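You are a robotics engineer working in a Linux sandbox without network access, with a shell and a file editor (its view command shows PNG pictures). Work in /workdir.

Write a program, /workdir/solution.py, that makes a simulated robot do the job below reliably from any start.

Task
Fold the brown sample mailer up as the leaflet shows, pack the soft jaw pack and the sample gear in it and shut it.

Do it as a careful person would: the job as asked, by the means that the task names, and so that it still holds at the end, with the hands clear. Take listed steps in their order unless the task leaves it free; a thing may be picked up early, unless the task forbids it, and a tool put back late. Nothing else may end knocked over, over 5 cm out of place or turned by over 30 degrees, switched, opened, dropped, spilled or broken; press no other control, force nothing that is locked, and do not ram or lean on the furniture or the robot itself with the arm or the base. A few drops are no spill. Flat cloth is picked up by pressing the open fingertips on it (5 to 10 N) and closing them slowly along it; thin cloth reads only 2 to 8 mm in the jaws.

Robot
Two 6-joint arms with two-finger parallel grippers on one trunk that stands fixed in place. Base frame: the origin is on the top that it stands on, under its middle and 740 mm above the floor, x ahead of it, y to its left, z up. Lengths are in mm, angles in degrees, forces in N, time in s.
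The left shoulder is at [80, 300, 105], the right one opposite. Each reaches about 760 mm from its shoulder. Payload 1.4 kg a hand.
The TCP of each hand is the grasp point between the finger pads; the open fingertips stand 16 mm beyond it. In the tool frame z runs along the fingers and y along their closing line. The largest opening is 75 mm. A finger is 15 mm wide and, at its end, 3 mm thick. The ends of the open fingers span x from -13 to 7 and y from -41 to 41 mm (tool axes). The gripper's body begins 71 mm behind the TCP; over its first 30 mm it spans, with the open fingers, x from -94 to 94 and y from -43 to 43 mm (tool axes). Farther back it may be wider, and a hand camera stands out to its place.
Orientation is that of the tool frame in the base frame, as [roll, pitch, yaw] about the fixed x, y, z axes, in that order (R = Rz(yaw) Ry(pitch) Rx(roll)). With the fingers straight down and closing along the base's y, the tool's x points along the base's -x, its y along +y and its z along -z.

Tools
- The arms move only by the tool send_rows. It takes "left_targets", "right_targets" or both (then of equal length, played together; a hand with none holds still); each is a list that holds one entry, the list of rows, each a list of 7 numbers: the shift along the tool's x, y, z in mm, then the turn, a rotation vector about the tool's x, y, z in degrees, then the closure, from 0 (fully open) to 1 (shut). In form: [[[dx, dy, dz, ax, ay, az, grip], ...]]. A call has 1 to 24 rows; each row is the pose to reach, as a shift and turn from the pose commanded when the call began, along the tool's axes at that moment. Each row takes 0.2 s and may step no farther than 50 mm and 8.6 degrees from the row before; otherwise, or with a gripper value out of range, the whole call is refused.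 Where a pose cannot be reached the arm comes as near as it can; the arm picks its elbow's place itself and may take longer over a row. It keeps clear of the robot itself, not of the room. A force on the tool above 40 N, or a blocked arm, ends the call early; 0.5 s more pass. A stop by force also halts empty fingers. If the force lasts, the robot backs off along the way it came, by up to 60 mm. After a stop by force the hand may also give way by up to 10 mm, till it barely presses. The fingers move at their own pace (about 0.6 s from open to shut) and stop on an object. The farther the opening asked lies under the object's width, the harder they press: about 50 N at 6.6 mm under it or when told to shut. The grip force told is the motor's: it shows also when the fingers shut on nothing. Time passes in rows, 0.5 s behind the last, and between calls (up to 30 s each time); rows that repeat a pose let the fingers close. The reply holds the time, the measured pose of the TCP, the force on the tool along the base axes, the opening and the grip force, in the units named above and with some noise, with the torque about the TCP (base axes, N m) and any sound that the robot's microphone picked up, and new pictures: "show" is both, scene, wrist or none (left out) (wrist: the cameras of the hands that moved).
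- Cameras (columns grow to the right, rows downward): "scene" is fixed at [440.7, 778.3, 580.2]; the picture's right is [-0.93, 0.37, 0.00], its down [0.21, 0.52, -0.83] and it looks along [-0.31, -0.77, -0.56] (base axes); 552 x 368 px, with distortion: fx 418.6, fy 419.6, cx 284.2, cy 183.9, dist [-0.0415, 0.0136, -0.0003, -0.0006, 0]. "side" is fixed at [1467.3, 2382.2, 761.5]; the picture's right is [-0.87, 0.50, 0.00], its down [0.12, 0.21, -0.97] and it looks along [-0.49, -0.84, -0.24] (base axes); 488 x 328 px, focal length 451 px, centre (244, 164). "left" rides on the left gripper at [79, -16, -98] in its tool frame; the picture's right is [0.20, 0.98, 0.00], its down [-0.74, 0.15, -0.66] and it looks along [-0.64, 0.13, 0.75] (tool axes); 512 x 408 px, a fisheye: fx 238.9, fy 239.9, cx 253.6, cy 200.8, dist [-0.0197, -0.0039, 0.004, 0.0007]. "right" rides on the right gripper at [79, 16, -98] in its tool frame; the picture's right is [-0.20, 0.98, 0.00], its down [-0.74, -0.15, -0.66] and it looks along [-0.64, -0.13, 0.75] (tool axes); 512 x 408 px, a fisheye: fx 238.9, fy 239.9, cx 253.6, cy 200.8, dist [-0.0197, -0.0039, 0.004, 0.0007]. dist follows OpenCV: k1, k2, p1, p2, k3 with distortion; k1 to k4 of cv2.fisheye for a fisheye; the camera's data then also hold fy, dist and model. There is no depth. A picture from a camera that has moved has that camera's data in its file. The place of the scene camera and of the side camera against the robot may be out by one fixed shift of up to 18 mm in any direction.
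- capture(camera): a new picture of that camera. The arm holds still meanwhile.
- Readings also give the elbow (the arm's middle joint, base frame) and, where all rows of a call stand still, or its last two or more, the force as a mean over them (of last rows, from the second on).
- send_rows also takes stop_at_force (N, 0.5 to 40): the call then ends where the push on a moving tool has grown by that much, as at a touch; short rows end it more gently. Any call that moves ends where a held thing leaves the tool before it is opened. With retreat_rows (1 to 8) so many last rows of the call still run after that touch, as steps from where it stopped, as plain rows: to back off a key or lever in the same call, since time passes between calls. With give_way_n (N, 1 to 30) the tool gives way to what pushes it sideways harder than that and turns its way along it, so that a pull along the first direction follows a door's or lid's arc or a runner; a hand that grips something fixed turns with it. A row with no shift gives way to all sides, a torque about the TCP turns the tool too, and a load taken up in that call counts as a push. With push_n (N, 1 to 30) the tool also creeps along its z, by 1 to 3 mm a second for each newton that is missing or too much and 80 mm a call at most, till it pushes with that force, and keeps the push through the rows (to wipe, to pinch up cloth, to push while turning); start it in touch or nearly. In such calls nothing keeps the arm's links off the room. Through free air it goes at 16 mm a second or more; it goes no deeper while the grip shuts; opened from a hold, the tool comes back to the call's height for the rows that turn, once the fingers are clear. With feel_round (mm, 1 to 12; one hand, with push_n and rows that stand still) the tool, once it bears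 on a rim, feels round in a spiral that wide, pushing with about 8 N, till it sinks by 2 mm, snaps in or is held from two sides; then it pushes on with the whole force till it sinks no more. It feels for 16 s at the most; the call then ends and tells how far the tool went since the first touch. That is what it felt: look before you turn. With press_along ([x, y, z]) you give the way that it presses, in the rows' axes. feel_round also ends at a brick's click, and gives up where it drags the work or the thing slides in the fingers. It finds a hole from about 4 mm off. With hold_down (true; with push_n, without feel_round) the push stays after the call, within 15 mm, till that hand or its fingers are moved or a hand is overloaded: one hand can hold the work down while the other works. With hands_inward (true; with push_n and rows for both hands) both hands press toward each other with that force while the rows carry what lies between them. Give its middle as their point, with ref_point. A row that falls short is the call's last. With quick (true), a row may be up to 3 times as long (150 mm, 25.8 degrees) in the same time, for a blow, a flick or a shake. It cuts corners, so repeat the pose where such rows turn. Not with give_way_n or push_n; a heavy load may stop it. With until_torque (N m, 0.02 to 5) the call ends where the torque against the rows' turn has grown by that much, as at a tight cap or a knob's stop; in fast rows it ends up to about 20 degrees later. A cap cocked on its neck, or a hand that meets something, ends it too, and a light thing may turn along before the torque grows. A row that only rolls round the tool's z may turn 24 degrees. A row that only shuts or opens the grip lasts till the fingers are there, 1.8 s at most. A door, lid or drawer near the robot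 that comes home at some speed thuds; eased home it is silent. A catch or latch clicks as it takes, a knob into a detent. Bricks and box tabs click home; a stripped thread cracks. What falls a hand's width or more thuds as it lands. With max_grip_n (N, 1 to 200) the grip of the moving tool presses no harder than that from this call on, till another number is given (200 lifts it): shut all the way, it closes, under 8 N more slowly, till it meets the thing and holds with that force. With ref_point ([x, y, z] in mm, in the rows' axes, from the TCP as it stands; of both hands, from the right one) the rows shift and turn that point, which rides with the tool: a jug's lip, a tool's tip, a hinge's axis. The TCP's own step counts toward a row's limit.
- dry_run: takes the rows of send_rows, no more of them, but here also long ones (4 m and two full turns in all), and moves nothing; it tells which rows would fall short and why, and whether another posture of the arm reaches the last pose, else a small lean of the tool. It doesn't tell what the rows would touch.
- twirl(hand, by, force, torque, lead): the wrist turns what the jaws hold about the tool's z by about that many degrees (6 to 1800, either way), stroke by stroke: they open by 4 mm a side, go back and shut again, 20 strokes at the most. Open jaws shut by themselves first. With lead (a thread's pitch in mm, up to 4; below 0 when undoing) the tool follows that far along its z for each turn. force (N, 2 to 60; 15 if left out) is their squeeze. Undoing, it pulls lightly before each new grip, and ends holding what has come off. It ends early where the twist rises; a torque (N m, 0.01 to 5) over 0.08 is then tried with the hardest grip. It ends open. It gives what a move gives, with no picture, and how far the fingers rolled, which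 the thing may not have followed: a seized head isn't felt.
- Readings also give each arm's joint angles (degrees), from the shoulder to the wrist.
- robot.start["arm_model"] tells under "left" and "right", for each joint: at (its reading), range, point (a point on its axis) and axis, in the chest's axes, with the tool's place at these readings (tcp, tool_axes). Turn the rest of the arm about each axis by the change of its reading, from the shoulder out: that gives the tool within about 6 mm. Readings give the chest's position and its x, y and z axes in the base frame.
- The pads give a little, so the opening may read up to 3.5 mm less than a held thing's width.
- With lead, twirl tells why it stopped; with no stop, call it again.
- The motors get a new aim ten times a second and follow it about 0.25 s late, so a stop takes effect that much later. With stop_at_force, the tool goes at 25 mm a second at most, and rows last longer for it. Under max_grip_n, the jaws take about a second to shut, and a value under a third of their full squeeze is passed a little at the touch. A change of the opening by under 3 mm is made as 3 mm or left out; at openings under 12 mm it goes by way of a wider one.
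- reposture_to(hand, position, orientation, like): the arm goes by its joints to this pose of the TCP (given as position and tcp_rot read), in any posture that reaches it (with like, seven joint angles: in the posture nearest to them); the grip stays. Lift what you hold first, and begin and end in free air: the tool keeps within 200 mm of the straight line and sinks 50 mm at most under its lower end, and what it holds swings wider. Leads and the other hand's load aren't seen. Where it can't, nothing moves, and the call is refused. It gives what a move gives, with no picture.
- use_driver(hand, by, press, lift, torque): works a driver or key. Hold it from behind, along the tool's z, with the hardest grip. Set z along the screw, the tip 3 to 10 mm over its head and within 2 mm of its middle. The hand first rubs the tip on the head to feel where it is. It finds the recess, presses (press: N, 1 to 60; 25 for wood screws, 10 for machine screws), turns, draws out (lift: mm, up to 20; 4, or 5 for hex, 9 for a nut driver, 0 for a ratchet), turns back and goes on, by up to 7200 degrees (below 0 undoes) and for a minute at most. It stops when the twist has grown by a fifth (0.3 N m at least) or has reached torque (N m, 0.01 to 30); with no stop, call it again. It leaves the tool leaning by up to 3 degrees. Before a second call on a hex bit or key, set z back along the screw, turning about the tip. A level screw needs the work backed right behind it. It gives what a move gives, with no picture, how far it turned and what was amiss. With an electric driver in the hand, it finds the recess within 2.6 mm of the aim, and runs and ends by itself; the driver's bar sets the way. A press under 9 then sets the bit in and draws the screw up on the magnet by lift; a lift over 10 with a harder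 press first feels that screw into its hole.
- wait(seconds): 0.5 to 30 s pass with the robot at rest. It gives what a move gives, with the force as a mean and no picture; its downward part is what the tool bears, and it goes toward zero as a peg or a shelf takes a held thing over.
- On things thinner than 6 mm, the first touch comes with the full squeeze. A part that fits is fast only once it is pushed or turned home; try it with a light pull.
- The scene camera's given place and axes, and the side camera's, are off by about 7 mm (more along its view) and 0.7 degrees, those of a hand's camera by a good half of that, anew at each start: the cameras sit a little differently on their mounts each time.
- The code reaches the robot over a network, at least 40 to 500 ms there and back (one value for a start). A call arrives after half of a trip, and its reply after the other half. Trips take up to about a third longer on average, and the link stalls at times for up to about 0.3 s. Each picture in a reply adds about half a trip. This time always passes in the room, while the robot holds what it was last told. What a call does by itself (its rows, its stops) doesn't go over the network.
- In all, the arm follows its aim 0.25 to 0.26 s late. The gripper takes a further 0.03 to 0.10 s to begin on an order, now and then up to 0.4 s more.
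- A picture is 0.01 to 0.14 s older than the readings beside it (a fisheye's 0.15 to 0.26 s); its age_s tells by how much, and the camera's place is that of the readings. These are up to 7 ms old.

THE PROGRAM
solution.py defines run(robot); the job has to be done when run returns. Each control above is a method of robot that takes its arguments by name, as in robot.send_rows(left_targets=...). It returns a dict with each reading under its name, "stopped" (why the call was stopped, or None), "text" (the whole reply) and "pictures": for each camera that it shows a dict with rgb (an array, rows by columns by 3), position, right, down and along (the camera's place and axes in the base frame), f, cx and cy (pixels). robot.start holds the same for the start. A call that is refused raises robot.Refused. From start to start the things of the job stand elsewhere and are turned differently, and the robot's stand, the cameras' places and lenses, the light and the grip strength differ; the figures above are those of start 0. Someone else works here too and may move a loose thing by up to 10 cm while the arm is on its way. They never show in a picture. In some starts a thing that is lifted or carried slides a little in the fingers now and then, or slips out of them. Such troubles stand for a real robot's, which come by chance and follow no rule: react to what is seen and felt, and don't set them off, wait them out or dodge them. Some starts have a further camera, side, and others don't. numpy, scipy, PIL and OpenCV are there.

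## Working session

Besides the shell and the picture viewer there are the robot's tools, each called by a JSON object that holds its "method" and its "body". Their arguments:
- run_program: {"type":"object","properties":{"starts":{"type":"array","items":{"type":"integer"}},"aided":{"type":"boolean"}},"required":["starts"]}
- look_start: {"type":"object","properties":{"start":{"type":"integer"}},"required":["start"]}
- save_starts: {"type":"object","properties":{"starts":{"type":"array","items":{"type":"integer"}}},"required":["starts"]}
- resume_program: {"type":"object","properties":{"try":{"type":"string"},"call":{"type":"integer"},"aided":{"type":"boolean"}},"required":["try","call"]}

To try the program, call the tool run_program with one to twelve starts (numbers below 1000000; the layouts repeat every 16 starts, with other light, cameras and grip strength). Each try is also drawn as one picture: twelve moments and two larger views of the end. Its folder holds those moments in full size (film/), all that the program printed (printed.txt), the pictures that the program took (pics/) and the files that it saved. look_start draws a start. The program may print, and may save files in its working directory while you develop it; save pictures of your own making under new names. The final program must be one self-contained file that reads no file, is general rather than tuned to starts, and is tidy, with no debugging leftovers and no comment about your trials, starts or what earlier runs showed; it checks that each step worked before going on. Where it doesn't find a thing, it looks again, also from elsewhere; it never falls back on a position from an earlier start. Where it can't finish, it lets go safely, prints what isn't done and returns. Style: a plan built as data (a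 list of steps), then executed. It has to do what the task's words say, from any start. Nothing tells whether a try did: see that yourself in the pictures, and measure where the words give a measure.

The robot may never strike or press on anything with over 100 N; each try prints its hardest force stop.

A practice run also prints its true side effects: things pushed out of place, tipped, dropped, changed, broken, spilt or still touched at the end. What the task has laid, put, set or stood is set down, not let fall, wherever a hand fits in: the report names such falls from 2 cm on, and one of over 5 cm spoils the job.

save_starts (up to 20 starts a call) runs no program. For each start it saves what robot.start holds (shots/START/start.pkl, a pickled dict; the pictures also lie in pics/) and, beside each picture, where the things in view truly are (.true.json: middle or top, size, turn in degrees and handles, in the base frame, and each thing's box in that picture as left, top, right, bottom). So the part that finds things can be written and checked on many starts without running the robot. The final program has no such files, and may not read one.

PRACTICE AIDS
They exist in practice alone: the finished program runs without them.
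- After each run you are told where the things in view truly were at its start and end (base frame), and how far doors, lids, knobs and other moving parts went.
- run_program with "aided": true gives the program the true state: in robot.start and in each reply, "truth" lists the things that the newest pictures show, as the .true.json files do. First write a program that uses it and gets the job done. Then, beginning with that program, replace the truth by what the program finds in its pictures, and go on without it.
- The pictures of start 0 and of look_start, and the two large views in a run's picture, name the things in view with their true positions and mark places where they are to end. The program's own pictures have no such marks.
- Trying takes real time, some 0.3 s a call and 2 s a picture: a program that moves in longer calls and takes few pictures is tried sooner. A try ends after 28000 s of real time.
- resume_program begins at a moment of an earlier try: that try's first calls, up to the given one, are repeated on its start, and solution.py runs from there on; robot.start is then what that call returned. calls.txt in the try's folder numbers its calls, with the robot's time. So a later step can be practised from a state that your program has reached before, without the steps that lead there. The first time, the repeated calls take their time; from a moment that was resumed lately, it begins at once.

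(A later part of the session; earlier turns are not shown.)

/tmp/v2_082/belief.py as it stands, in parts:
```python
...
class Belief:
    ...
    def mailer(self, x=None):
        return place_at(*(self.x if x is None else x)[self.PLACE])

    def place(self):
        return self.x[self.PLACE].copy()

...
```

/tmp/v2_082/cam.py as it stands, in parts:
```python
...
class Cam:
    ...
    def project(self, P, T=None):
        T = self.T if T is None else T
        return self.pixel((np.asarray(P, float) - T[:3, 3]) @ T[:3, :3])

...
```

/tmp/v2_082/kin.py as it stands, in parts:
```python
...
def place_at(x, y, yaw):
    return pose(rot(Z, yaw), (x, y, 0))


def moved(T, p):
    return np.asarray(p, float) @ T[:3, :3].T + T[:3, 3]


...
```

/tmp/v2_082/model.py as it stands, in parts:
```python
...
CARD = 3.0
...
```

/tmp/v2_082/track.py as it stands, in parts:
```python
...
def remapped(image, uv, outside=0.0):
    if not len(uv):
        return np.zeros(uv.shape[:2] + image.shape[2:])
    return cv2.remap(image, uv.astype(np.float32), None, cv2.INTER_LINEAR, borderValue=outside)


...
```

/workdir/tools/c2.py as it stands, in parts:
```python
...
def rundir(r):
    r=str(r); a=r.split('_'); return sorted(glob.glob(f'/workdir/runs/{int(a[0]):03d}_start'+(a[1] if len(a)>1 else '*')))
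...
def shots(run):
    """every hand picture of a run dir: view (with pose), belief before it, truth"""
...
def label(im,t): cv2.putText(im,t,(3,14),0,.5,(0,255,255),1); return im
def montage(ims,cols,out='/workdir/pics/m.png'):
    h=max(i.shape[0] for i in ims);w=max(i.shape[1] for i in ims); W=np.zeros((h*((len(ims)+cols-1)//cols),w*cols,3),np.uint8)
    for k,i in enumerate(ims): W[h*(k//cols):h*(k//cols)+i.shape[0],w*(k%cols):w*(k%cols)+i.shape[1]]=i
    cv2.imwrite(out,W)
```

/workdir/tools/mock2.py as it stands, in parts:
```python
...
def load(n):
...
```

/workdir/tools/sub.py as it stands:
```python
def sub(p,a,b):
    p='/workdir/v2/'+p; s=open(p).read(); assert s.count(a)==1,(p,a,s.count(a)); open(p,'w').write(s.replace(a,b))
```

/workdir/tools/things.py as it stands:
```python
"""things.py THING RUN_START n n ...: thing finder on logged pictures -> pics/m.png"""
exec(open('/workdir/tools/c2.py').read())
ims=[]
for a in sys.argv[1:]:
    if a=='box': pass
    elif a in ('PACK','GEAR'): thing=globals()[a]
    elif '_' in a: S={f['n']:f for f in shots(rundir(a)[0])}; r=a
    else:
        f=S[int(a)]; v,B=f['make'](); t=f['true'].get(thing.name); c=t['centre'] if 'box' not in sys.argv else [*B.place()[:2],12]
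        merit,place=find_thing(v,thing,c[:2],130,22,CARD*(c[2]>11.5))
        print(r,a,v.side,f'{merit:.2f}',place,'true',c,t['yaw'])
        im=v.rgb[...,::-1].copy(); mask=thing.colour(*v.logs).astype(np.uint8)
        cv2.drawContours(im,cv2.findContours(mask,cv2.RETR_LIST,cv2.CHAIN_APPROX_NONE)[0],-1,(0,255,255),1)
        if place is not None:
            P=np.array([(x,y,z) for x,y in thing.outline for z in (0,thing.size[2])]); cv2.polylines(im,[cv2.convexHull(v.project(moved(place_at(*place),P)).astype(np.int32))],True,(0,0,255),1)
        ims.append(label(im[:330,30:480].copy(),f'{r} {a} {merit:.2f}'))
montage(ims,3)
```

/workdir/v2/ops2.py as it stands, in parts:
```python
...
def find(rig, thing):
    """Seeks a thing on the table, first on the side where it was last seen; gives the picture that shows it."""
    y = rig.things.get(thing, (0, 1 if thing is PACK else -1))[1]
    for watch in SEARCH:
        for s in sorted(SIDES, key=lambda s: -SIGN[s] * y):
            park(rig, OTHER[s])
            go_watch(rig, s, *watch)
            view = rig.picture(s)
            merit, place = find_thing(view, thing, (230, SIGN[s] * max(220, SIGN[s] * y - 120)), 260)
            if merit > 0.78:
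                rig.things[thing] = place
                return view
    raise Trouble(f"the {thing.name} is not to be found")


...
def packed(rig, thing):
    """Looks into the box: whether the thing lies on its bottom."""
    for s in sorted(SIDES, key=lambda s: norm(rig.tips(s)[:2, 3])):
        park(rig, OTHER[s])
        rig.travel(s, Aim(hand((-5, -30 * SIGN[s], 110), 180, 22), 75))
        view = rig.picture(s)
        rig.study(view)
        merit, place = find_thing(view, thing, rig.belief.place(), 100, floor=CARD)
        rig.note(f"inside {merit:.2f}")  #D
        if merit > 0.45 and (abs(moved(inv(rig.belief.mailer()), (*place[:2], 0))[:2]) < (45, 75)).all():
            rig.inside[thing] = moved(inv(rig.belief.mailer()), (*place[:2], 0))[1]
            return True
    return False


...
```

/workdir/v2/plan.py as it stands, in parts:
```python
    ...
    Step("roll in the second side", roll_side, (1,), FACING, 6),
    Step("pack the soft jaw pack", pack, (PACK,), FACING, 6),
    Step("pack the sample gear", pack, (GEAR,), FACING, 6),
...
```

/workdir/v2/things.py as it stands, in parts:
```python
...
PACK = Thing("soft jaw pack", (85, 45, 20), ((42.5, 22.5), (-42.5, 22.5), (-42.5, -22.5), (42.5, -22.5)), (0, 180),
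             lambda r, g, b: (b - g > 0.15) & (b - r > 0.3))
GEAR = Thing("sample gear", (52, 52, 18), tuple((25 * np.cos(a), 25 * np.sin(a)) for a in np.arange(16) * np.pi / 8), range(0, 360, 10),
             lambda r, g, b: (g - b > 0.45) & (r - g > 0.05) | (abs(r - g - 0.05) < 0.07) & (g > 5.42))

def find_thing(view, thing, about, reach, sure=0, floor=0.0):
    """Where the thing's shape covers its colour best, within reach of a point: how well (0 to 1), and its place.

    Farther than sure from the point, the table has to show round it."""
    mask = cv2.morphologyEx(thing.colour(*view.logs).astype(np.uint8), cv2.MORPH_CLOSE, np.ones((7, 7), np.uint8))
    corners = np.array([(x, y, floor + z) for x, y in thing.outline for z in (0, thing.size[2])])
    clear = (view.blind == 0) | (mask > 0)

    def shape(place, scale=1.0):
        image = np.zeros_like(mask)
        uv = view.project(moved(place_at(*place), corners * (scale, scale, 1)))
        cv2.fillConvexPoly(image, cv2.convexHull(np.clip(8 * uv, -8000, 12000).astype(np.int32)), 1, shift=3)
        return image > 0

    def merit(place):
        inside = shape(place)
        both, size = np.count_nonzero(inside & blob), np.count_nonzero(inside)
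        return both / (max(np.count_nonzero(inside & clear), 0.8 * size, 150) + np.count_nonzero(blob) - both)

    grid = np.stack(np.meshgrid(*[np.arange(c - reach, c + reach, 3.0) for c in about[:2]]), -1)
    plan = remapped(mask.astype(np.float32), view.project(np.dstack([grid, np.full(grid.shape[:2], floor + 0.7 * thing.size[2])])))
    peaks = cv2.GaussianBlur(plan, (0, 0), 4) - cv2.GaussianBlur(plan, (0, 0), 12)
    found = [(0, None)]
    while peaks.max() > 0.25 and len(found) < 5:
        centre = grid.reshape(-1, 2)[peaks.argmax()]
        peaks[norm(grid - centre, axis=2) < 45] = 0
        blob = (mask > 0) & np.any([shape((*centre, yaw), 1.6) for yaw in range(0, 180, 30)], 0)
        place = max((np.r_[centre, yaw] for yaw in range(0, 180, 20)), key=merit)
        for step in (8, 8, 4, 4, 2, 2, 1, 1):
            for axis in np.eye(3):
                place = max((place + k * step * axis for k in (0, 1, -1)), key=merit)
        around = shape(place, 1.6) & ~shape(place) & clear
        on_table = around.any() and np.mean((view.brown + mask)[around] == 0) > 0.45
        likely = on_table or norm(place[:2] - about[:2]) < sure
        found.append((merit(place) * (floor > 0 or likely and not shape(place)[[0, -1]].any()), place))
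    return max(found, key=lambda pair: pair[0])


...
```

View /workdir/pics/m.png

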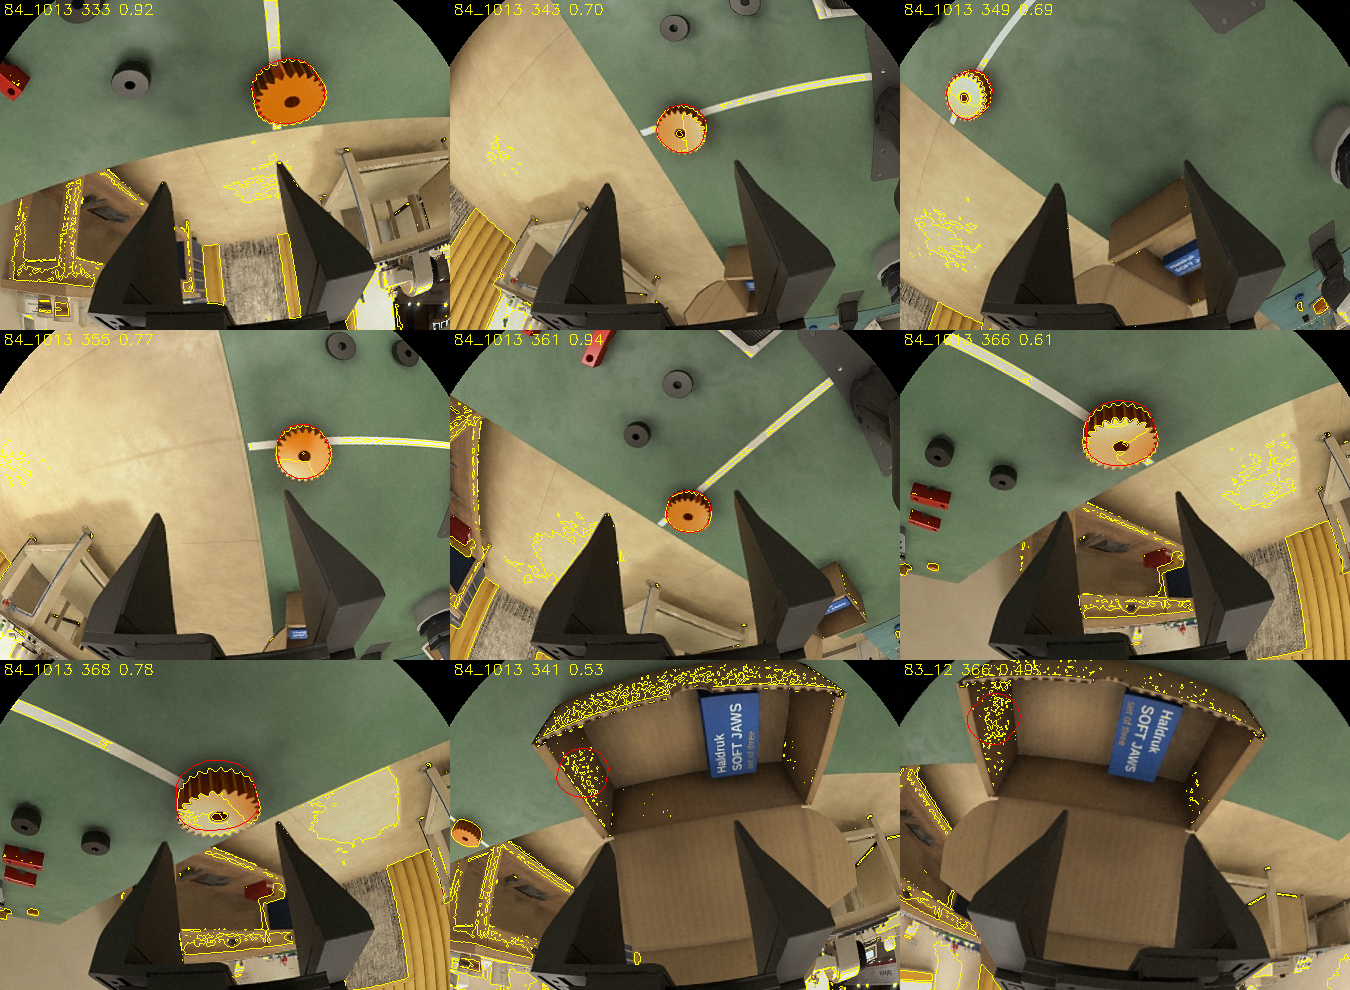

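```bash
cd /workdir && cat > tools/gearpix.py <<'E'
exec(open('/workdir/tools/c2.py').read())
from multiprocessing import Pool
def job(run):
    G=[];C=[]
    for f in shots(run):
        if 'pack' not in f['l']['tag'] and 'gear' not in f['l']['tag']: continue
        v,B=f['make'](); t=f['fresh'].get(GEAR.name)
        m=np.zeros(v.rgb.shape[:2],np.uint8)
        if t is not None and norm(v.T[:2,3]-t['centre'][:2])<260:
            c=t['centre']; fl=CARD*(c[2]>11.5); merit,p=find_thing(v,GEAR,c[:2],40,22,fl)
            if merit>0.55:
                P=np.array([(x*.85,y*.85,z+fl) for x,y in GEAR.outline for z in (2,16)]); cv2.fillConvexPoly(m,cv2.convexHull(v.project(moved(place_at(*p),P)).astype(np.int32)),1)
                G.append(v.logs[:,m>0].T[::5])
        if 'pack the' in f['l']['tag'] and norm(v.T[:2,3]-B.place()[:2])<120 and (t is None or t['centre'][2]<11.5):
            m[:]=0; P=np.array([(x,y,z) for x in (-50,50) for y in (-85,85) for z in (0,55)]); cv2.fillConvexPoly(m,cv2.convexHull(v.project(moved(B.mailer(),P)).astype(np.int32)),1)
            C.append(v.logs[:,(m>0)&(v.blind==0)].T[::20])
    return np.vstack(G),np.vstack(C)
runs=[r for a in sys.argv[1:] for r in rundir(a) if '077_start12' not in r]
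R=Pool(2).map(job,runs); G=np.vstack([r[0] for r in R]); C=np.vstack([r[1] for r in R]); np.savez('/tmp/gp.npz',G=G,C=C)
def plot(fx,fy,xr,yr,name):
    im=np.zeros((400,440,3),np.uint8)
    for k,D in ((2,G),(1,C)):
        H=np.histogram2d(fy(*D.T),fx(*D.T),(100,110),(yr,xr))[0]; im[...,k]=cv2.resize((np.log1p(H)/np.log1p(H.max())*255).astype(np.uint8),(440,400),interpolation=0)[::-1]
    for x in np.arange(np.ceil(xr[0]*5)/5,xr[1],.2): u=int((x-xr[0])/(xr[1]-xr[0])*440); im[:,u:u+1,0]=120; cv2.putText(im,f'{x:.1f}',(u,395),0,.33,(255,255,255))
    for y in np.arange(np.ceil(yr[0]*5)/5,yr[1],.2): u=400-int((y-yr[0])/(yr[1]-yr[0])*400); im[u:u+1,:,0]=120; cv2.putText(im,f'{y:.1f}',(0,u),0,.33,(255,255,255))
    return label(im,'      '+name)
montage([plot(lambda r,g,b:r-g,lambda r,g,b:g-b,(-.1,1.1),(-.1,2),'x r-g y g-b'),plot(lambda r,g,b:r,lambda r,g,b:r-b,(3.4,6),(-.1,2.8),'x r y r-b'),plot(lambda r,g,b:r,lambda r,g,b:r-g,(3.4,6),(-.1,1.1),'x r y r-g')],3)
E
python3 tools/gearpix.py 77 82 83 84
```

```text
(no output)
```

View /workdir/pics/m.png

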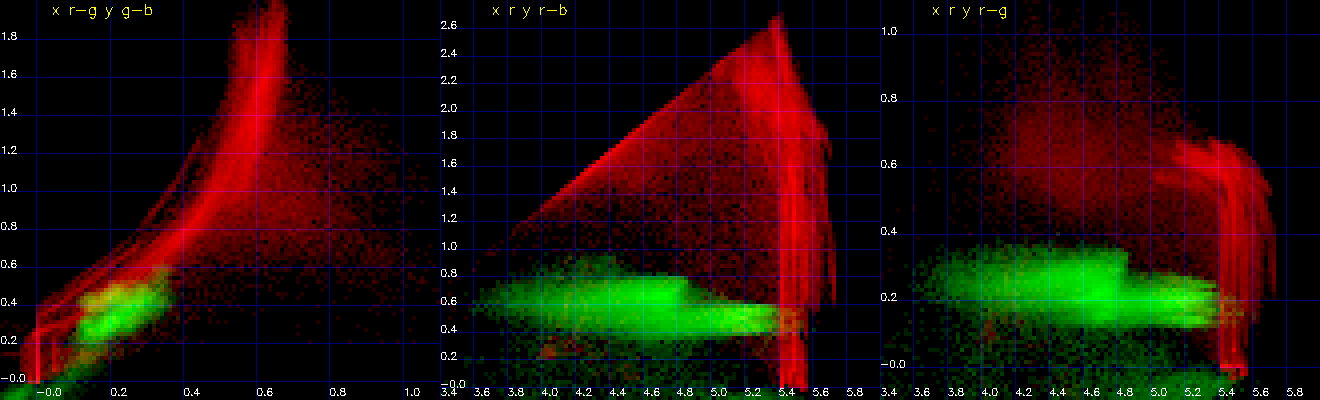

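```bash
cd /workdir && cp v2/things.py /tmp/things_old.py && python3 - <<'E'
exec(open('tools/sub.py').read())
sub('things.py','''lambda r, g, b: (g - b > 0.45) & (r - g > 0.05) | (abs(r - g - 0.05) < 0.07) & (g > 5.42))''','''lambda r, g, b: (g - b > 0.4) & (r - g > 0.15) & (r - b > np.interp(r, [4.6, 5.3], [0.98, 0.75])))''')
sub('things.py','''    Farther than sure from the point, the table has to show round it."""''','''    Glare counts as its colour within the shape alone. Farther than sure from the point, the table has to show round it."""''')
sub('things.py','''    clear = (view.blind == 0) | (mask > 0)
''','''    clear, glare = (view.blind == 0) | (mask > 0), (view.rgb[..., 0] > 228) & (mask == 0)
''')
sub('things.py','''        return both / (max(np.count_nonzero(inside & clear), 0.8 * size, 150) + np.count_nonzero(blob) - both)''',
'''        covered = both + min(0.95 * np.count_nonzero(inside & glare), 3 * both)
        return covered / (max(np.count_nonzero(inside & clear), 0.8 * size, 150) + np.count_nonzero(blob) - both)''')
sub('things.py','''    plan = remapped(mask.astype(np.float32), view''','''    hints = mask + glare * cv2.dilate(mask, np.ones((25, 25), np.uint8))
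    plan = remapped(hints.astype(np.float32), view''')
E
cat > tools/thingcmp.py <<'E'
exec(open('/workdir/tools/c2.py').read())
NEW=dict(find=find_thing,P=PACK,G=GEAR); ns=dict(globals()); exec(open('/tmp/things_old.py').read(),ns); OLD=dict(find=ns['find_thing'],P=ns['PACK'],G=ns['GEAR'])
from multiprocessing import Pool
def job(run):
    out=[]
    for f in shots(run):
        tag=f['l']['tag']
        if 'pack' not in tag and 'gear' not in tag and 'find' not in tag: continue
        v,B=f['make']()
        for k,name in (('P',PACK.name),('G',GEAR.name)):
            t=f['true'].get(name)
            if t is None: continue
            c=np.array(t['centre']); inbox=c[2]>11.5
            if 'pack the' in tag and norm(v.T[:2,3]-B.place()[:2])<120:
                out.append(('box',k,f['run'],f['n'],inbox and name in f['fresh'],[(m,None if p is None else norm(p[:2]-c[:2])) for V in (OLD,NEW) for m,p in [V['find'](v,V[k],B.place(),100,floor=CARD)]]))
            elif not inbox and 'find' not in tag:
                out.append(('table',k,f['run'],f['n'],name in f['fresh'] and norm(v.T[:2,3]-c[:2])<200,[(m,None if p is None else norm(p[:2]-c[:2])) for V in (OLD,NEW) for m,p in [V['find'](v,V[k],(230,np.sign(v.T[1,3])*220),260)]]))
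    return out
runs=[r for a in sys.argv[1:] for r in rundir(a) if '077_start12' not in r]
R=sum(Pool(2).map(job,runs),[])
for kind in ('box','table'):
  for k in 'PG':
    S=[r for r in R if r[0]==kind and r[1]==k]
    for j,w in enumerate(('old','new')):
        T=[r for r in S if r[4]]
        tm=[r[5][j][0]*(r[5][j][1] is not None and r[5][j][1]<30) for r in T]
        F=sorted([(round(r[5][j][0],2),r[2][1:3]+'_'+r[2][9:],r[3]) for r in S if r[5][j][1] is not None and r[5][j][1]>=30],reverse=True)
        print(kind,k,w,len(T),'true pct',np.round(np.percentile(tm,[0,5,10,25,50]),2).tolist(),'false',F[:4])
    print('   worst new',[(round(r[5][1][0],2),round(r[5][0][0],2),r[2][1:3]+'_'+r[2][9:],r[3]) for r in sorted(T,key=lambda r:r[5][1][0])[:8]])
E
time python3 tools/thingcmp.py 77 82 83 84
```

```text
box P old 55 true pct [0.76, 0.78, 0.79, 0.82, 0.85] false []
box P new 55 true pct [0.76, 0.78, 0.79, 0.82, 0.85] false []
   worst new [(np.float64(0.76), np.float64(0.76), '84_2014', 311), (np.float64(0.77), np.float64(0.77), '84_3007', 306), (np.float64(0.78), np.float64(0.78), '83_12', 369), (np.float64(0.78), np.float64(0.78), '84_4015', 288), (np.float64(0.79), np.float64(0.79), '77_1', 357), (np.float64(0.79), np.float64(0.79), '83_12', 389), (np.float64(0.79), np.float64(0.79), '77_0', 282), (np.float64(0.79), np.float64(0.79), '84_3007', 320)]
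box G old 15 true pct [0.89, 0.89, 0.89, 0.9, 0.91] false [(np.float64(0.71), '84_4015', 288), (np.float64(0.7), '83_9', 328), (np.float64(0.68), '84_1013', 311), (np.float64(0.66), '84_2014', 311)]
box G new 15 true pct [0.9, 0.91, 0.91, 0.92, 0.92] false []
   worst new [(np.float64(0.9), np.float64(0.89), '84_3007', 320), (np.float64(0.91), np.float64(0.89), '84_1013', 378), (np.float64(0.91), np.float64(0.89), '77_5', 316), (np.float64(0.92), np.float64(0.9), '84_2014', 327), (np.float64(0.92), np.float64(0.9), '83_12', 389), (np.float64(0.92), np.float64(0.9), '77_1', 372), (np.float64(0.92), np.float64(0.9), '82_3', 316), (np.float64(0.92), np.float64(0.92), '82_4', 342)]
table P old 110 true pct [0.0, 0.85, 0.87, 0.9, 0.96] false []
table P new 110 true pct [0.0, 0.85, 0.87, 0.91, 0.96] false []
   worst new [(0, 0, '77_1', 28), (0, 0, '77_1', 34), (0, 0, '82_2', 277), (np.float64(0.83), np.float64(0.83), '84_4015', 278), (np.float64(0.84), np.float64(0.84), '84_4015', 262), (np.float64(0.85), np.float64(0.85), '83_8', 321), (np.float64(0.85), np.float64(0.85), '84_4015', 276), (np.float64(0.86), np.float64(0.86), '77_0', 271)]
table G old 125 true pct [0.0, 0.0, 0.5, 0.85, 0.93] false [(np.float64(0.77), '83_11', 32), (np.float64(0.67), '84_1013', 32), (np.float64(0.67), '82_3', 281), (np.float64(0.65), '82_4', 312)]
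table G new 125 true pct [0.0, 0.0, 0.5, 0.82, 0.95] false [(np.float64(0.2), '83_8', 355)]
   worst new [(0, 0, '83_11', 49), (0, 0, '83_11', 316), (0, 0, '83_12', 346), (0, 0, '83_12', 349), (0, 0, '83_12', 361), (0, 0, '83_12', 364), (0, 0, '83_8', 342), (0, 0, '83_8', 359)]
real	0m17.180s
user	0m31.117s
sys	0m0.661s
```

```bash
cd /workdir && cp v2/things.py /tmp/things_old.py && sed -i 's/== 0) > 0.45$/== 0) > 0.25/' v2/things.py && python3 tools/thingcmp.py 77 82 83 84 | sed 's/np.float64//g' | grep -A2 "table G old"; sed -i 's/== 0) > 0.25$/== 0) > -1/' v2/things.py && python3 tools/thingcmp.py 77 82 83 84 | sed 's/np.float64//g' | grep -A1 "table G new"; sed -i 's/== 0) > -1$/== 0) > 0.3/' v2/things.py; python3 tools/things.py GEAR 84_1013 343 349 355 366 368
```

```text
table G old 125 true pct [0.0, 0.0, 0.5, 0.82, 0.95] false [((0.2), '83_8', 355)]
table G new 125 true pct [0.0, 0.05, 0.53, 0.87, 0.95] false []
   worst new [(0, 0, '83_11', 49), (0, 0, '83_11', 316), (0, 0, '83_12', 349), (0, 0, '83_12', 364), (0, 0, '83_8', 342), (0, 0, '83_8', 359), (0, 0, '84_1013', 349), ((0.23), (0.23), '83_11', 43)]
table G new 125 true pct [0.0, 0.05, 0.53, 0.87, 0.95] false [((0.54), '84_1013', 315), ((0.4), '77_5', 286), ((0.39), '77_1', 335)]
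   worst new [(0, 0, '83_11', 49), (0, 0, '83_11', 316), (0, 0, '83_12', 349), (0, 0, '83_12', 364), (0, 0, '83_8', 342), (0, 0, '83_8', 359), (0, 0, '84_1013', 349), ((0.23), (0.23), '83_11', 43)]
84_1013 343 right 0.59 [ 321. -338.  114.] true [308.0, -338.0, 9.0] 110.0
84_1013 349 right 0.00 None true [308.0, -338.0, 9.0] 110.0
84_1013 355 right 0.93 [ 322. -337.   46.] true [308.0, -338.0, 9.0] 110.0
84_1013 366 right 0.53 [ 320. -333.   34.] true [308.0, -338.0, 9.0] 110.0
84_1013 368 right 0.60 [ 312. -328.   98.] true [308.0, -338.0, 9.0] 110.0
```

```bash
cd /workdir && cat > /tmp/a.py <<'E'
exec(open('/workdir/tools/c2.py').read())
S={f['n']:f for f in shots(rundir('84_1013')[0])}
for n in (349,366,343):
    v,B=S[n]['make'](); uv=v.project(np.array([[320,-336,18.]]))[0].astype(int)
    print(n,uv,np.percentile(v.rgb.max(2),[90,99,100]))
    for d in range(-42,30,6): print(d,v.rgb[uv[1]+d,uv[0]+8],np.round(v.logs[:,uv[1]+d,uv[0]+8],2).tolist()) if n==366 else None
    for d in range(-24,36,6): print(d,v.rgb[uv[1]+6,uv[0]+d],np.round(v.logs[:,uv[1]+6,uv[0]+d],2).tolist()) if n==349 else None
E
python3 /tmp/a.py | sed 's/0000[0-9]*//g;s/9999[0-9]*//g'
```

```text
349 [93 96] [193. 209. 245.]
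-24 [117 132 103] [4.96, 5.07, 4.86]
-18 [125 127  96] [5.03, 5.03, 4.78]
-12 [207 203 151] [5.48, 5.46, 5.1]
-6 [209 210 161] [5.48, 5.5, 5.25]
0 [139  92  55] [5.17, 4.86, 4.51]
6 [207 212 169] [5.48, 5.5, 5.3]
12 [208 214 170] [5.48, 5.51, 5.3]
18 [211 201 163] [5.44, 5.38, 5.19]
24 [63 22  0] [4.44, 3.7, 2.78]
30 [78 80 63] [4.59, 4.61, 4.4]
366 [248 115] [202. 216. 249.]
-42 [40 40 27] [4.11, 4.07, 3.77]
-36 [62 24  0] [4.46, 3.85, 2.85]
-30 [92 43  0] [4.71, 4.11, 2.9]
-24 [220 213 163] [5.48, 5.44, 5.19]
-18 [207 192 139] [5.44, 5.38, 5.09]
-12 [211 184 124] [5.46, 5.32, 4.98]
-6 [211 173 111] [5.46, 5.28, 4.86]
0 [63  7  0] [4.42, 3.16, 2.73]
6 [217 167 104] [5.42, 5.15, 4.6]
12 [212 159  90] [5.46, 5.19, 4.67]
18 [207 158  92] [5.44, 5.1, 4.71]
24 [116 124 101] [4.92, 4.96, 4.76]
343 [261 133] [208. 222. 247.]
```

```bash
cd /workdir && sed -i 's/(view.rgb\[..., 0\] > 228)/(view.logs[0] > 5.35)/; s/inside \& glare), 3 \* both)/inside \& glare), 5 * both)/' v2/things.py && python3 tools/thingcmp.py 77 82 83 84 | sed 's/np.float64//g' | grep -A1 " new "; python3 tools/things.py GEAR 84_1013 343 349 355 366 368 83_11 49 316 43  83_12 349
```

```text
box P new 55 true pct [0.78, 0.8, 0.8, 0.83, 0.86] false []
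   worst new [((0.78), (0.76), '84_2014', 311), ((0.79), (0.78), '83_12', 369), ((0.79), (0.78), '84_4015', 288), ((0.8), (0.79), '83_12', 389), ((0.8), (0.79), '77_0', 282), ((0.8), (0.8), '84_2014', 306), ((0.8), (0.79), '77_1', 357), ((0.8), (0.77), '84_3007', 306)]
box G old 15 true pct [0.9, 0.91, 0.91, 0.92, 0.92] false []
box G new 15 true pct [0.9, 0.91, 0.91, 0.92, 0.92] false []
   worst new [((0.9), (0.9), '84_3007', 320), ((0.91), (0.91), '84_1013', 378), ((0.91), (0.91), '77_5', 316), ((0.92), (0.92), '84_2014', 327), ((0.92), (0.92), '83_12', 389), ((0.92), (0.92), '77_1', 372), ((0.92), (0.92), '82_3', 316), ((0.92), (0.92), '82_4', 342)]
table P old 110 true pct [0.0, 0.85, 0.87, 0.91, 0.96] false []
table P new 110 true pct [0.0, 0.86, 0.87, 0.91, 0.96] false []
   worst new [(0, 0, '77_1', 28), (0, 0, '77_1', 34), ((0.83), (0.83), '84_4015', 278), ((0.84), 0, '82_2', 277), ((0.85), (0.85), '83_8', 321), ((0.85), (0.85), '84_4015', 276), ((0.86), (0.86), '77_1', 335), ((0.86), (0.86), '77_0', 271)]
table G old 125 true pct [0.0, 0.0, 0.5, 0.82, 0.95] false [((0.2), '83_8', 355)]
table G new 125 true pct [0.0, 0.07, 0.74, 0.9, 0.95] false [((0.2), '83_8', 355)]
   worst new [(0, 0, '83_11', 49), (0, 0, '83_11', 316), (0, 0, '83_12', 349), (0, 0, '83_12', 364), (0, 0, '83_8', 342), (0, 0, '83_8', 359), ((0.2), (0.2), '83_8', 355), ((0.35), (0.23), '83_11', 43)]
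84_1013 343 right 0.91 [ 320. -339.   80.] true [308.0, -338.0, 9.0] 110.0
84_1013 349 right 0.85 [ 321. -336.   -1.] true [308.0, -338.0, 9.0] 110.0
84_1013 355 right 0.94 [ 322. -337.   38.] true [308.0, -338.0, 9.0] 110.0
84_1013 366 right 0.93 [ 320. -334.   42.] true [308.0, -338.0, 9.0] 110.0
84_1013 368 right 0.95 [ 315. -330.   58.] true [308.0, -338.0, 9.0] 110.0
83_11 49 right 0.00 None true [228.0, -338.0, 9.0] -38.0
83_11 316 right 0.00 None true [228.0, -338.0, 9.0] -38.0
83_11 43 right 0.35 [ 231. -353.  121.] true [228.0, -338.0, 9.0] -38.0
83_12 349 right 0.00 None true [313.0, -387.0, 9.0] -108.0
```

View /workdir/pics/m.png

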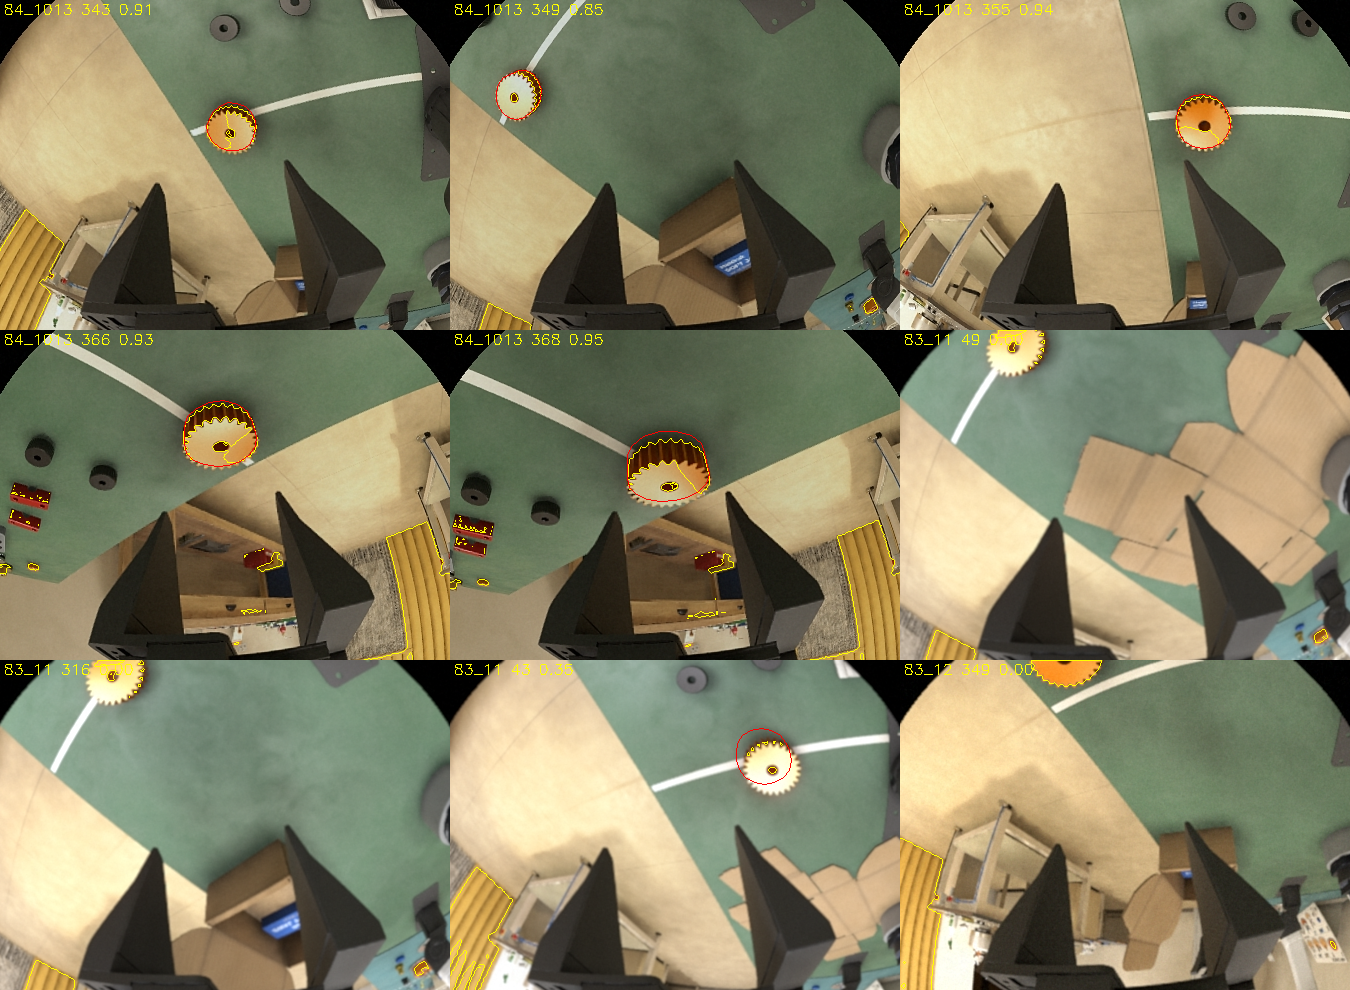

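```bash
cd /workdir && python3 - <<'E'
exec(open('tools/sub.py').read())
sub('things.py','''        covered = both + min(0.95 * np.count_nonzero(inside & glare), 5 * both)
        return covered / (max(np.count_nonzero(inside & clear), 0.8 * size, 150) + np.count_nonzero(blob) - both)''',
'''        covered, hidden = both + min(np.count_nonzero(inside & glare), 5 * both), np.count_nonzero(inside & ~clear)
        return covered / (max(size - 0.7 * hidden, 0.8 * size, 150) + np.count_nonzero(blob) - both)''')
sub('things.py','clear, glare = (view.blind == 0) | (mask > 0), (view.logs[0] > 5.35) & (mask == 0)','glare = (view.logs[0] > 5.35) & (mask == 0)\n    clear = (view.blind == 0) | (mask > 0) | glare')
sub('ops2.py','if merit > 0.45 and','if merit > 0.55 and')
sub('ops2.py','if merit > 0.78:','if merit > 0.75:')
E
python3 tools/thingcmp.py 77 82 83 84 | sed 's/np.float64//g' | grep " new .*pct"; python3 tools/things.py GEAR 84_1013 343 349 355 366 368; cat v2/things.py | sed -n 1,50p
```

```text
box P new 55 true pct [0.78, 0.79, 0.8, 0.83, 0.86] false []
box G new 15 true pct [0.9, 0.91, 0.91, 0.92, 0.92] false []
table P new 110 true pct [0.0, 0.83, 0.85, 0.9, 0.95] false []
table G new 125 true pct [0.0, 0.07, 0.73, 0.91, 0.95] false [((0.2), '83_8', 355)]
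84_1013 343 right 0.92 [ 320. -339.   80.] true [308.0, -338.0, 9.0] 110.0
84_1013 349 right 0.89 [ 321. -336.   -1.] true [308.0, -338.0, 9.0] 110.0
84_1013 355 right 0.94 [ 322. -337.  122.] true [308.0, -338.0, 9.0] 110.0
84_1013 366 right 0.94 [ 320. -334.   39.] true [308.0, -338.0, 9.0] 110.0
84_1013 368 right 0.95 [ 318. -332.   59.] true [308.0, -338.0, 9.0] 110.0
# ---------------------------------------------------------------- Finding the things to pack

# size: length, width (across the grip) and height. turns: the yaws of the hand, against the thing's own, that can grip it.
Thing = namedtuple("Thing", "name size outline turns colour")
PACK = Thing("soft jaw pack", (85, 45, 20), ((42.5, 22.5), (-42.5, 22.5), (-42.5, -22.5), (42.5, -22.5)), (0, 180),
             lambda r, g, b: (b - g > 0.15) & (b - r > 0.3))
GEAR = Thing("sample gear", (52, 52, 18), tuple((25 * np.cos(a), 25 * np.sin(a)) for a in np.arange(16) * np.pi / 8), range(0, 360, 10),
             lambda r, g, b: (g - b > 0.4) & (r - g > 0.15) & (r - b > np.interp(r, [4.6, 5.3], [0.98, 0.75])))


def find_thing(view, thing, about, reach, sure=0, floor=0.0):
    """Where the thing's shape covers its colour best, within reach of a point: how well (0 to 1), and its place.

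    Glare counts as its colour within the shape alone. Farther than sure from the point, the table has to show round it."""
    mask = cv2.morphologyEx(thing.colour(*view.logs).astype(np.uint8), cv2.MORPH_CLOSE, np.ones((7, 7), np.uint8))
    corners = np.array([(x, y, floor + z) for x, y in thing.outline for z in (0, thing.size[2])])
    glare = (view.logs[0] > 5.35) & (mask == 0)
    clear = (view.blind == 0) | (mask > 0) | glare

    def shape(place, scale=1.0):
        image = np.zeros_like(mask)
        uv = view.project(moved(place_at(*place), corners * (scale, scale, 1)))
        cv2.fillConvexPoly(image, cv2.convexHull(np.clip(8 * uv, -8000, 12000).astype(np.int32)), 1, shift=3)
        return image > 0

    def merit(place):
        inside = shape(place)
        both, size = np.count_nonzero(inside & blob), np.count_nonzero(inside)
        covered, hidden = both + min(np.count_nonzero(inside & glare), 5 * both), np.count_nonzero(inside & ~clear)
        return covered / (max(size - 0.7 * hidden, 0.8 * size, 150) + np.count_nonzero(blob) - both)

    grid = np.stack(np.meshgrid(*[np.arange(c - reach, c + reach, 3.0) for c in about[:2]]), -1)
    hints = mask + glare * cv2.dilate(mask, np.ones((25, 25), np.uint8))
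    plan = remapped(hints.astype(np.float32), view.project(np.dstack([grid, np.full(grid.shape[:2], floor + 0.7 * thing.size[2])])))
    peaks = cv2.GaussianBlur(plan, (0, 0), 4) - cv2.GaussianBlur(plan, (0, 0), 12)
    found = [(0, None)]
    while peaks.max() > 0.25 and len(found) < 5:
        centre = grid.reshape(-1, 2)[peaks.argmax()]
        peaks[norm(grid - centre, axis=2) < 45] = 0
        blob = (mask > 0) & np.any([shape((*centre, yaw), 1.6) for yaw in range(0, 180, 30)], 0)
        place = max((np.r_[centre, yaw] for yaw in range(0, 180, 20)), key=merit)
        for step in (8, 8, 4, 4, 2, 2, 1, 1):
            for axis in np.eye(3):
                place = max((place + k * step * axis for k in (0, 1, -1)), key=merit)
        around = shape(place, 1.6) & ~shape(place) & clear
        on_table = around.any() and np.mean((view.brown + mask)[around] == 0) > 0.3
        likely = on_table or norm(place[:2] - about[:2]) < sure
        found.append((merit(place) * (floor > 0 or likely and not shape(place)[[0, -1]].any()), place))
    return max(found, key=lambda pair: pair[0])
```

```bash
cd /workdir && cat > tools/jumps.py <<'E'
import pickle,glob,sys,numpy as np
for a in sys.argv[1:]:
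  for r in sorted(glob.glob(f'/workdir/runs/{int(a):03d}_start*')):
    try: L=pickle.load(open(r+'/log.pkl','rb'))
    except Exception: continue
    last={};out=[];held={}
    for l in L:
        d=l['d']
        for s in ('left','right'):
            if d.get(s+'_grasp_force',0)>8 and d.get(s+'_gripper_width',0)>38 and ('pack' in l['tag'] or 'gear' in l['tag']):
                held['soft jaw pack']=held['sample gear']=True
            if d.get(s+'_grasp_force',0)>8 and 'pack' not in l['tag'] and 'gear' not in l['tag']: held['M']=True
        if 'left the tool' in (d.get('stopped') or '') and ('pack' in l['tag'] or 'gear' in l['tag']): out.append(f"slip@{l['n']}")
        for k,t in l['fresh'].items():
            if k in ('soft jaw pack','sample gear','M'):
                c=np.array(t['centre'])
                if k in last and np.linalg.norm(c-last[k][0])>(25 if k=='M' else 4) and not held.get(k): out.append(f"{k[-4:]} {last[k][1]}->{l['n']} {last[k][0][:2]}->{c[:2]} ({l['tag']})")
                last[k]=(c,l['n']); held[k]=False
    if out: print(r[14:],out)
E
python3 tools/jumps.py 69 70 71 72 73 74 75 76 77 82 83 84; cat v2/room.py
```

```text
070_start2 ['gear 37->39 [ 261. -220.]->[ 207. -293.] (make room on the side of the sample gear)']
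070_start5 ['gear 43->45 [ 297. -222.]->[ 256. -259.] (make room on the side of the sample gear)', 'gear 45->47 [ 256. -259.]->[ 234. -277.] (make room on the side of the sample gear)']
070_start6 ['pack 396->400 [278.  26.]->[274.  28.] (fold in the first wing)', 'gear 396->400 [284. -38.]->[280. -37.] (fold in the first wing)']
075_start7 ['pack 381->386 [316.  35.]->[294.  29.] (fold in the second wing)', 'gear 381->386 [315. -29.]->[296. -35.] (fold in the second wing)']
077_start0 ['pack 317->321 [304.  33.]->[300.  34.] (fold in the first wing)', 'gear 317->321 [305. -30.]->[300. -29.] (fold in the first wing)']
082_start2 ['gear 328->333 [294. -35.]->[300. -37.] (fold in the first wing)', 'pack 333->337 [294.  32.]->[290.  33.] (fold in the first wing)', 'gear 333->337 [300. -37.]->[296. -36.] (fold in the first wing)']
082_start4 ['gear 345->350 [290. -29.]->[294. -30.] (fold in the first wing)']
082_start6 ['pack 346->350 [285.  37.]->[281.  38.] (fold in the first wing)', 'gear 346->350 [288. -30.]->[282. -29.] (fold in the first wing)']
083_start11 ['gear 348->352 [298. -32.]->[294. -31.] (fold in the first wing)']
083_start8 ['pack 388->393 [297.  30.]->[302.  29.] (fold in the first wing)', 'gear 388->393 [297. -37.]->[304. -37.] (fold in the first wing)', 'pack 393->397 [302.  29.]->[298.  30.] (fold in the first wing)', 'gear 393->397 [304. -37.]->[298. -36.] (fold in the first wing)']
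083_start9 ['pack 372->376 [307.  40.]->[303.  41.] (fold in the first wing)', 'gear 372->376 [308. -26.]->[304. -25.] (fold in the first wing)', 'pack 388->392 [305.  41.]->[302.  37.] (fold in the second wing)', 'gear 388->392 [305. -25.]->[302. -29.] (fold in the second wing)']
084_start1013 ['gear 330->333 [ 311. -393.]->[ 308. -338.] (pack the sample gear)', 'gear 386->390 [289. -36.]->[285. -35.] (fold in the first wing)']
084_start3007 ['pack 323->328 [282.  24.]->[285.  27.] (fold in the first wing)', 'gear 323->328 [284. -42.]->[289. -40.] (fold in the first wing)', 'pack 328->332 [285.  27.]->[280.  27.] (fold in the first wing)', 'gear 328->332 [289. -40.]->[283. -40.] (fold in the first wing)']
# ---------------------------------------------------------------- Room to move


class Trouble(Exception):
    """A step has gone wrong; it may be tried again."""


class OutOfReach(Trouble):
    """An arm cannot get to where a step needs it."""


def rod(a, b, radius):
    """Balls (x, y, z, radius) that stand for a rod."""
    count = int(norm(np.subtract(b, a)) / max(1.4 * radius, 9)) + 2
    return np.c_[np.linspace(a, b, count), np.full(count, radius)]


# Sections of a finger: z, how far its sloping edge stands out, half its thickness.
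FINGER_SECTIONS = [(15, 5, 1.5), (4, 14, 2.5), (-7, 23, 4), (-20, 35, 6), (-35, 55, 9), (-51, 92, 11)]
FINGER_CORNERS = np.array([(x, y, z) for z, back, r in FINGER_SECTIONS for x in (-back, 7) for y in (0, 2 * r)])
FINGER_BALLS = np.vstack([rod((r - back, r, z), (7 - r, r, z), r) for z, back, r in FINGER_SECTIONS])
HAND_BALLS = np.vstack([rod((-81, y, -74), (-6, y, -74), 14) for y in (-32, 0, 32)] + [rod((10, 0, -118), (60, 0, -110), 12), rod((84, -16, -108), (84, 16, -108), 17)])
LINK_BALLS = [(4, rod((-44, 0, -105), (-44, 0, -190), 31)), (2, rod((-30, 0, 74), (-80, 0, 74), 36)), (2, rod((0, -12, 0), (0, 12, 0), 36)),
              (1, rod((-60, 0, 40), (-60, 0, 245), 30)), (0, rod((0, 0, 0), (0, 0, 264), 36))]
FIXED_BALLS = np.vstack([rod((0, 0, 25), (0, 0, 50), 47), rod((0, 0, 90), (0, 0, 520), 22)] + [[(60, y, 20, 48), (60, y, 105, 68)] for y in (300, -300)])
ARM_FOOT = np.array([(24, 201, 0), (96, 399, 50)])


def arm_balls(side, q, width):
    """For a stack of joint angles: the balls of fingers, hand, wrist (three parts), forearm and upper arm."""
    frames = links(side, q)
    finger = FINGER_BALLS + np.multiply.outer(width * np.ones(len(q)), (0, 0.5, 0, 0))[:, None]
    parts = [(4, np.concatenate([finger, finger * (1, -1, 1, 1)], 1)), (4, HAND_BALLS)] + LINK_BALLS
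    out = []
    for link, balls in parts:
        balls = balls + np.zeros((len(q), 1, 1))
        balls[..., :3] = balls[..., :3] @ frames[link][:, :3, :3].transpose(0, 2, 1) + frames[link][:, None, :3, 3]
        out.append(balls)
    return out


def ball_gaps(a, b):
    """How far each of the balls a is from the nearest of the balls b."""
    square = (a[..., :3] ** 2).sum(-1)[..., None] + (b[..., :3] ** 2).sum(-1)[..., None, :] - 2 * a[..., :3] @ b[..., :3].swapaxes(-1, -2)
    return (np.sqrt(abs(square)) - b[..., None, :, 3]).min(-1) - a[..., 3]


class Room:
    """What one arm has to keep clear of: the table with the things at its sides, the robot, these balls and the standing card."""

    def __init__(self, side, balls, mailer=np.eye(4), angles=()):
        self.side, self.balls = side, np.vstack([FIXED_BALLS, *balls])
        self.panels = [(inv(mailer @ F), PANELS[name][3]) for name, F in folded(dict(angles)).items() if abs(F - np.eye(4)).max() > 3]

    def solid_gaps(self, balls):
        P = np.where((0, 1, 0), abs(balls[..., :3]), balls[..., :3])
        return np.minimum(ball_gaps(balls, self.balls), norm(P - np.clip(P, *ARM_FOOT), axis=-1) - balls[..., 3])

    def gaps(self, q, width):
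        """The gap round each ball of the arm, the fingers' first, for a stack of joint angles."""
        *parts, upper = arm_balls(self.side, q, width)
        balls = np.concatenate(parts, 1)
        P = balls[..., :3]
        gap = np.minimum(P[..., 2] - np.where(abs(P[..., 1]) > 350, 40, CARD), np.where(abs(P[..., 1]) < 300, P[..., 0] + 50, 999))
        for frame, outline in self.panels:
            p = moved(frame, P)
            gap = np.minimum(gap, np.hypot(p[..., 2] - CARD / 2, np.minimum(depth_inside(outline, p[..., :2]), 0)) - CARD / 2)
        gap = np.minimum(gap - balls[..., 3], self.solid_gaps(balls))
        own = ball_gaps(np.concatenate(parts[:2], 1), np.concatenate([parts[-1], upper], 1))
        gap[:, :own.shape[1]] = np.minimum(gap[:, :own.shape[1]], own + 10)
        return gap

    def ease(self, q, width):
        """How far these joint angles keep from the joints' limits, the fingers from the robot, and the rest of the arm from all in the room."""
        if np.isnan(q).any():
            return -999
        limits = np.minimum(q - LO - (0, 50, 20, 0, 15, 0), HI - q - (0, 0, 20, 0, 15, 0)).min()
        fingers = self.solid_gaps(arm_balls(self.side, q, width)[0]).min() - 15
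        return min(limits, fingers, self.gaps(q, width)[:, 2 * len(FINGER_BALLS):].min())

    def route(self, qa, qb, widths):
        """Joint angles and openings along a clear way from qa to qb: straight, or bent at three knots by a random search."""
        times, rng = np.array([0, 0.2, 0.5, 0.8, 1]), np.random.default_rng(0)
        straight = qa + np.outer(times, qb - qa)

        def rate(knots):
            lengths = norm(np.diff(knots, axis=0) * (6, 6, 6, 4, 3.5, 2), axis=1) + 1
            t = np.interp(np.linspace(0, lengths.sum(), int(lengths.sum() / 14) + 3), np.r_[0, lengths.cumsum()], times)
            q, width = np.array([np.interp(t, times, joint) for joint in knots.T]).T, np.interp(t, (0, 1), widths)
            gap = self.gaps(q, width)
            least = gap.min(1)
            wanted = np.minimum(18, np.minimum(least[0] + 0.1 * np.arange(len(t)) ** 2, least[-1] + 0.1 * np.arange(len(t))[::-1] ** 2))
            return (np.maximum(24 - gap, 0) ** 3).sum() / 400 + lengths.sum(), (least - wanted).min(), q, width

        best, centre = rate(straight), straight
        for turn in range(30):
            if best[1] > -1 - turn / 3:
                return best[2:]
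            spread = 16 * 0.85 ** (turn % 10)
            tries = centre + np.pad(spread * (rng.normal(size=(16, 1, 6)) + rng.normal(size=(16, 3, 6))) * 0.7, ((0, 0), (1, 1), (0, 0)))
            tries[:, 1:-1] = np.clip(tries[:, 1:-1], LO + 7, HI - 7)
            rated = sorted(((rate(knots), knots) for knots in [centre, *tries]), key=lambda pair: pair[0][0])
            centre = np.average([knots for _, knots in rated[:3]], 0, (4, 2, 1))
            best = max([best, rated[0][0]], key=lambda result: result[1])
        raise OutOfReach(f"no clear way for the {self.side} hand")
```

```bash
cd /workdir && sed -n 60,100p v2/dbg.py; cat tools/mk2.sh
```

```text
        self.notes.append(text)

    def study(self, view):
        ok = Plain.study(self, view)
        f = self.belief.fit(view); LOG[-1].setdefault("fits", []).append((view.side, f["score"], int(f["seen"].sum()), self.belief.x.copy()))
        if not ok or f["score"] < 0.6: self.note(f"{self.n}{view.side[0]}:{f['score']:.2f}/{f['seen'].sum()}")
        return ok

    def spy(self, s, tag=""):
        """a picture only for the log (does not count as a look)"""
        self.picture(s); told = self.__dict__.setdefault("told", {}); o = []
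        for n in FOLDS:
            if n in self.fresh and abs(self.fresh[n]["now"] - told.get(n, 0)) >= 2:
                told[n] = self.fresh[n]["now"]; o.append(f"{short(n)}={told[n]:.0f}")
        T = self.tips(s)[:3, 3]; v = lambda a: ",".join(f"{x:.0f}" for x in a)
        self.note(f"\n   {self.n} {tag} {s[0]}({v(T)}) e({v(T - self.aim(s).T[:3, 3])}) w{self.opening(s)} " + " ".join(o))

    def status(self):
        o, A, U = [], self.belief.angles(), self.belief.unsure(); told = self.__dict__.setdefault("told", {})
        if "M" in TRUE:
            e = self.belief.place() - (*TRUE["M"]["centre"][:2], TRUE["M"]["yaw"] - 90); e[2] = (e[2] + 90) % 180 - 90
            if abs(e).max() > 8 or abs(e[2]) > 2.5 or TRUE["M"]["tilt"]: o.append(f"Merr{e} tilt{TRUE['M']['tilt']}")
        for n in FOLDS:
            v = TRUE[n]["now"] if n in TRUE else A[n]
            wrong = abs(v - A[n]) > 4 or n in U
            if abs(v - told.get(n, 0)) >= 3 or wrong != told.get(n + "?", False):
                told[n], told[n + "?"] = v, wrong; o.append(f"{short(n)}={v:.0f}" + (f"[{A[n]:.0f}{'?' * (n in U)}]" if wrong else ""))
        o += self.notes; self.notes = []
        return " ".join(o)

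    def mark(self, name):
        state = {k: v for k, v in self.__dict__.items() if k not in ("robot", "belief", "last")}
        for key in ("things", "inside"): state[key] = {"PACK" if t is PACK else "GEAR": v for t, v in state[key].items()}
        MARKS[str(name)] = copy.deepcopy((state, self.belief.__dict__, {k: v for k, v in self.last.items() if k != "pictures"}))

    def save(self):
        pickle.dump(LOG, open("log.pkl", "wb")); pickle.dump(MARKS, open("marks.pkl", "wb"))
        print(f"real {time.time() - Rig.t0:.0f}s cpu {time.process_time():.0f}s")
#!/bin/bash
# usage: mk2.sh [final] -> solution.py from v2/
cd /workdir; : > solution.py
if [ "$1" = final ]; then L="kin cam model track things belief room rig touch ops ops2"; else L="kin cam model track things belief room rig touch dbg ops ops2"; fi
for f in $L; do cat v2/$f.py >> solution.py; printf '\n\n' >> solution.py; done; cat v2/plan.py >> solution.py
[ "$1" = final ] && sed -i '/#D$/d' solution.py
python3 -m py_compile solution.py
```

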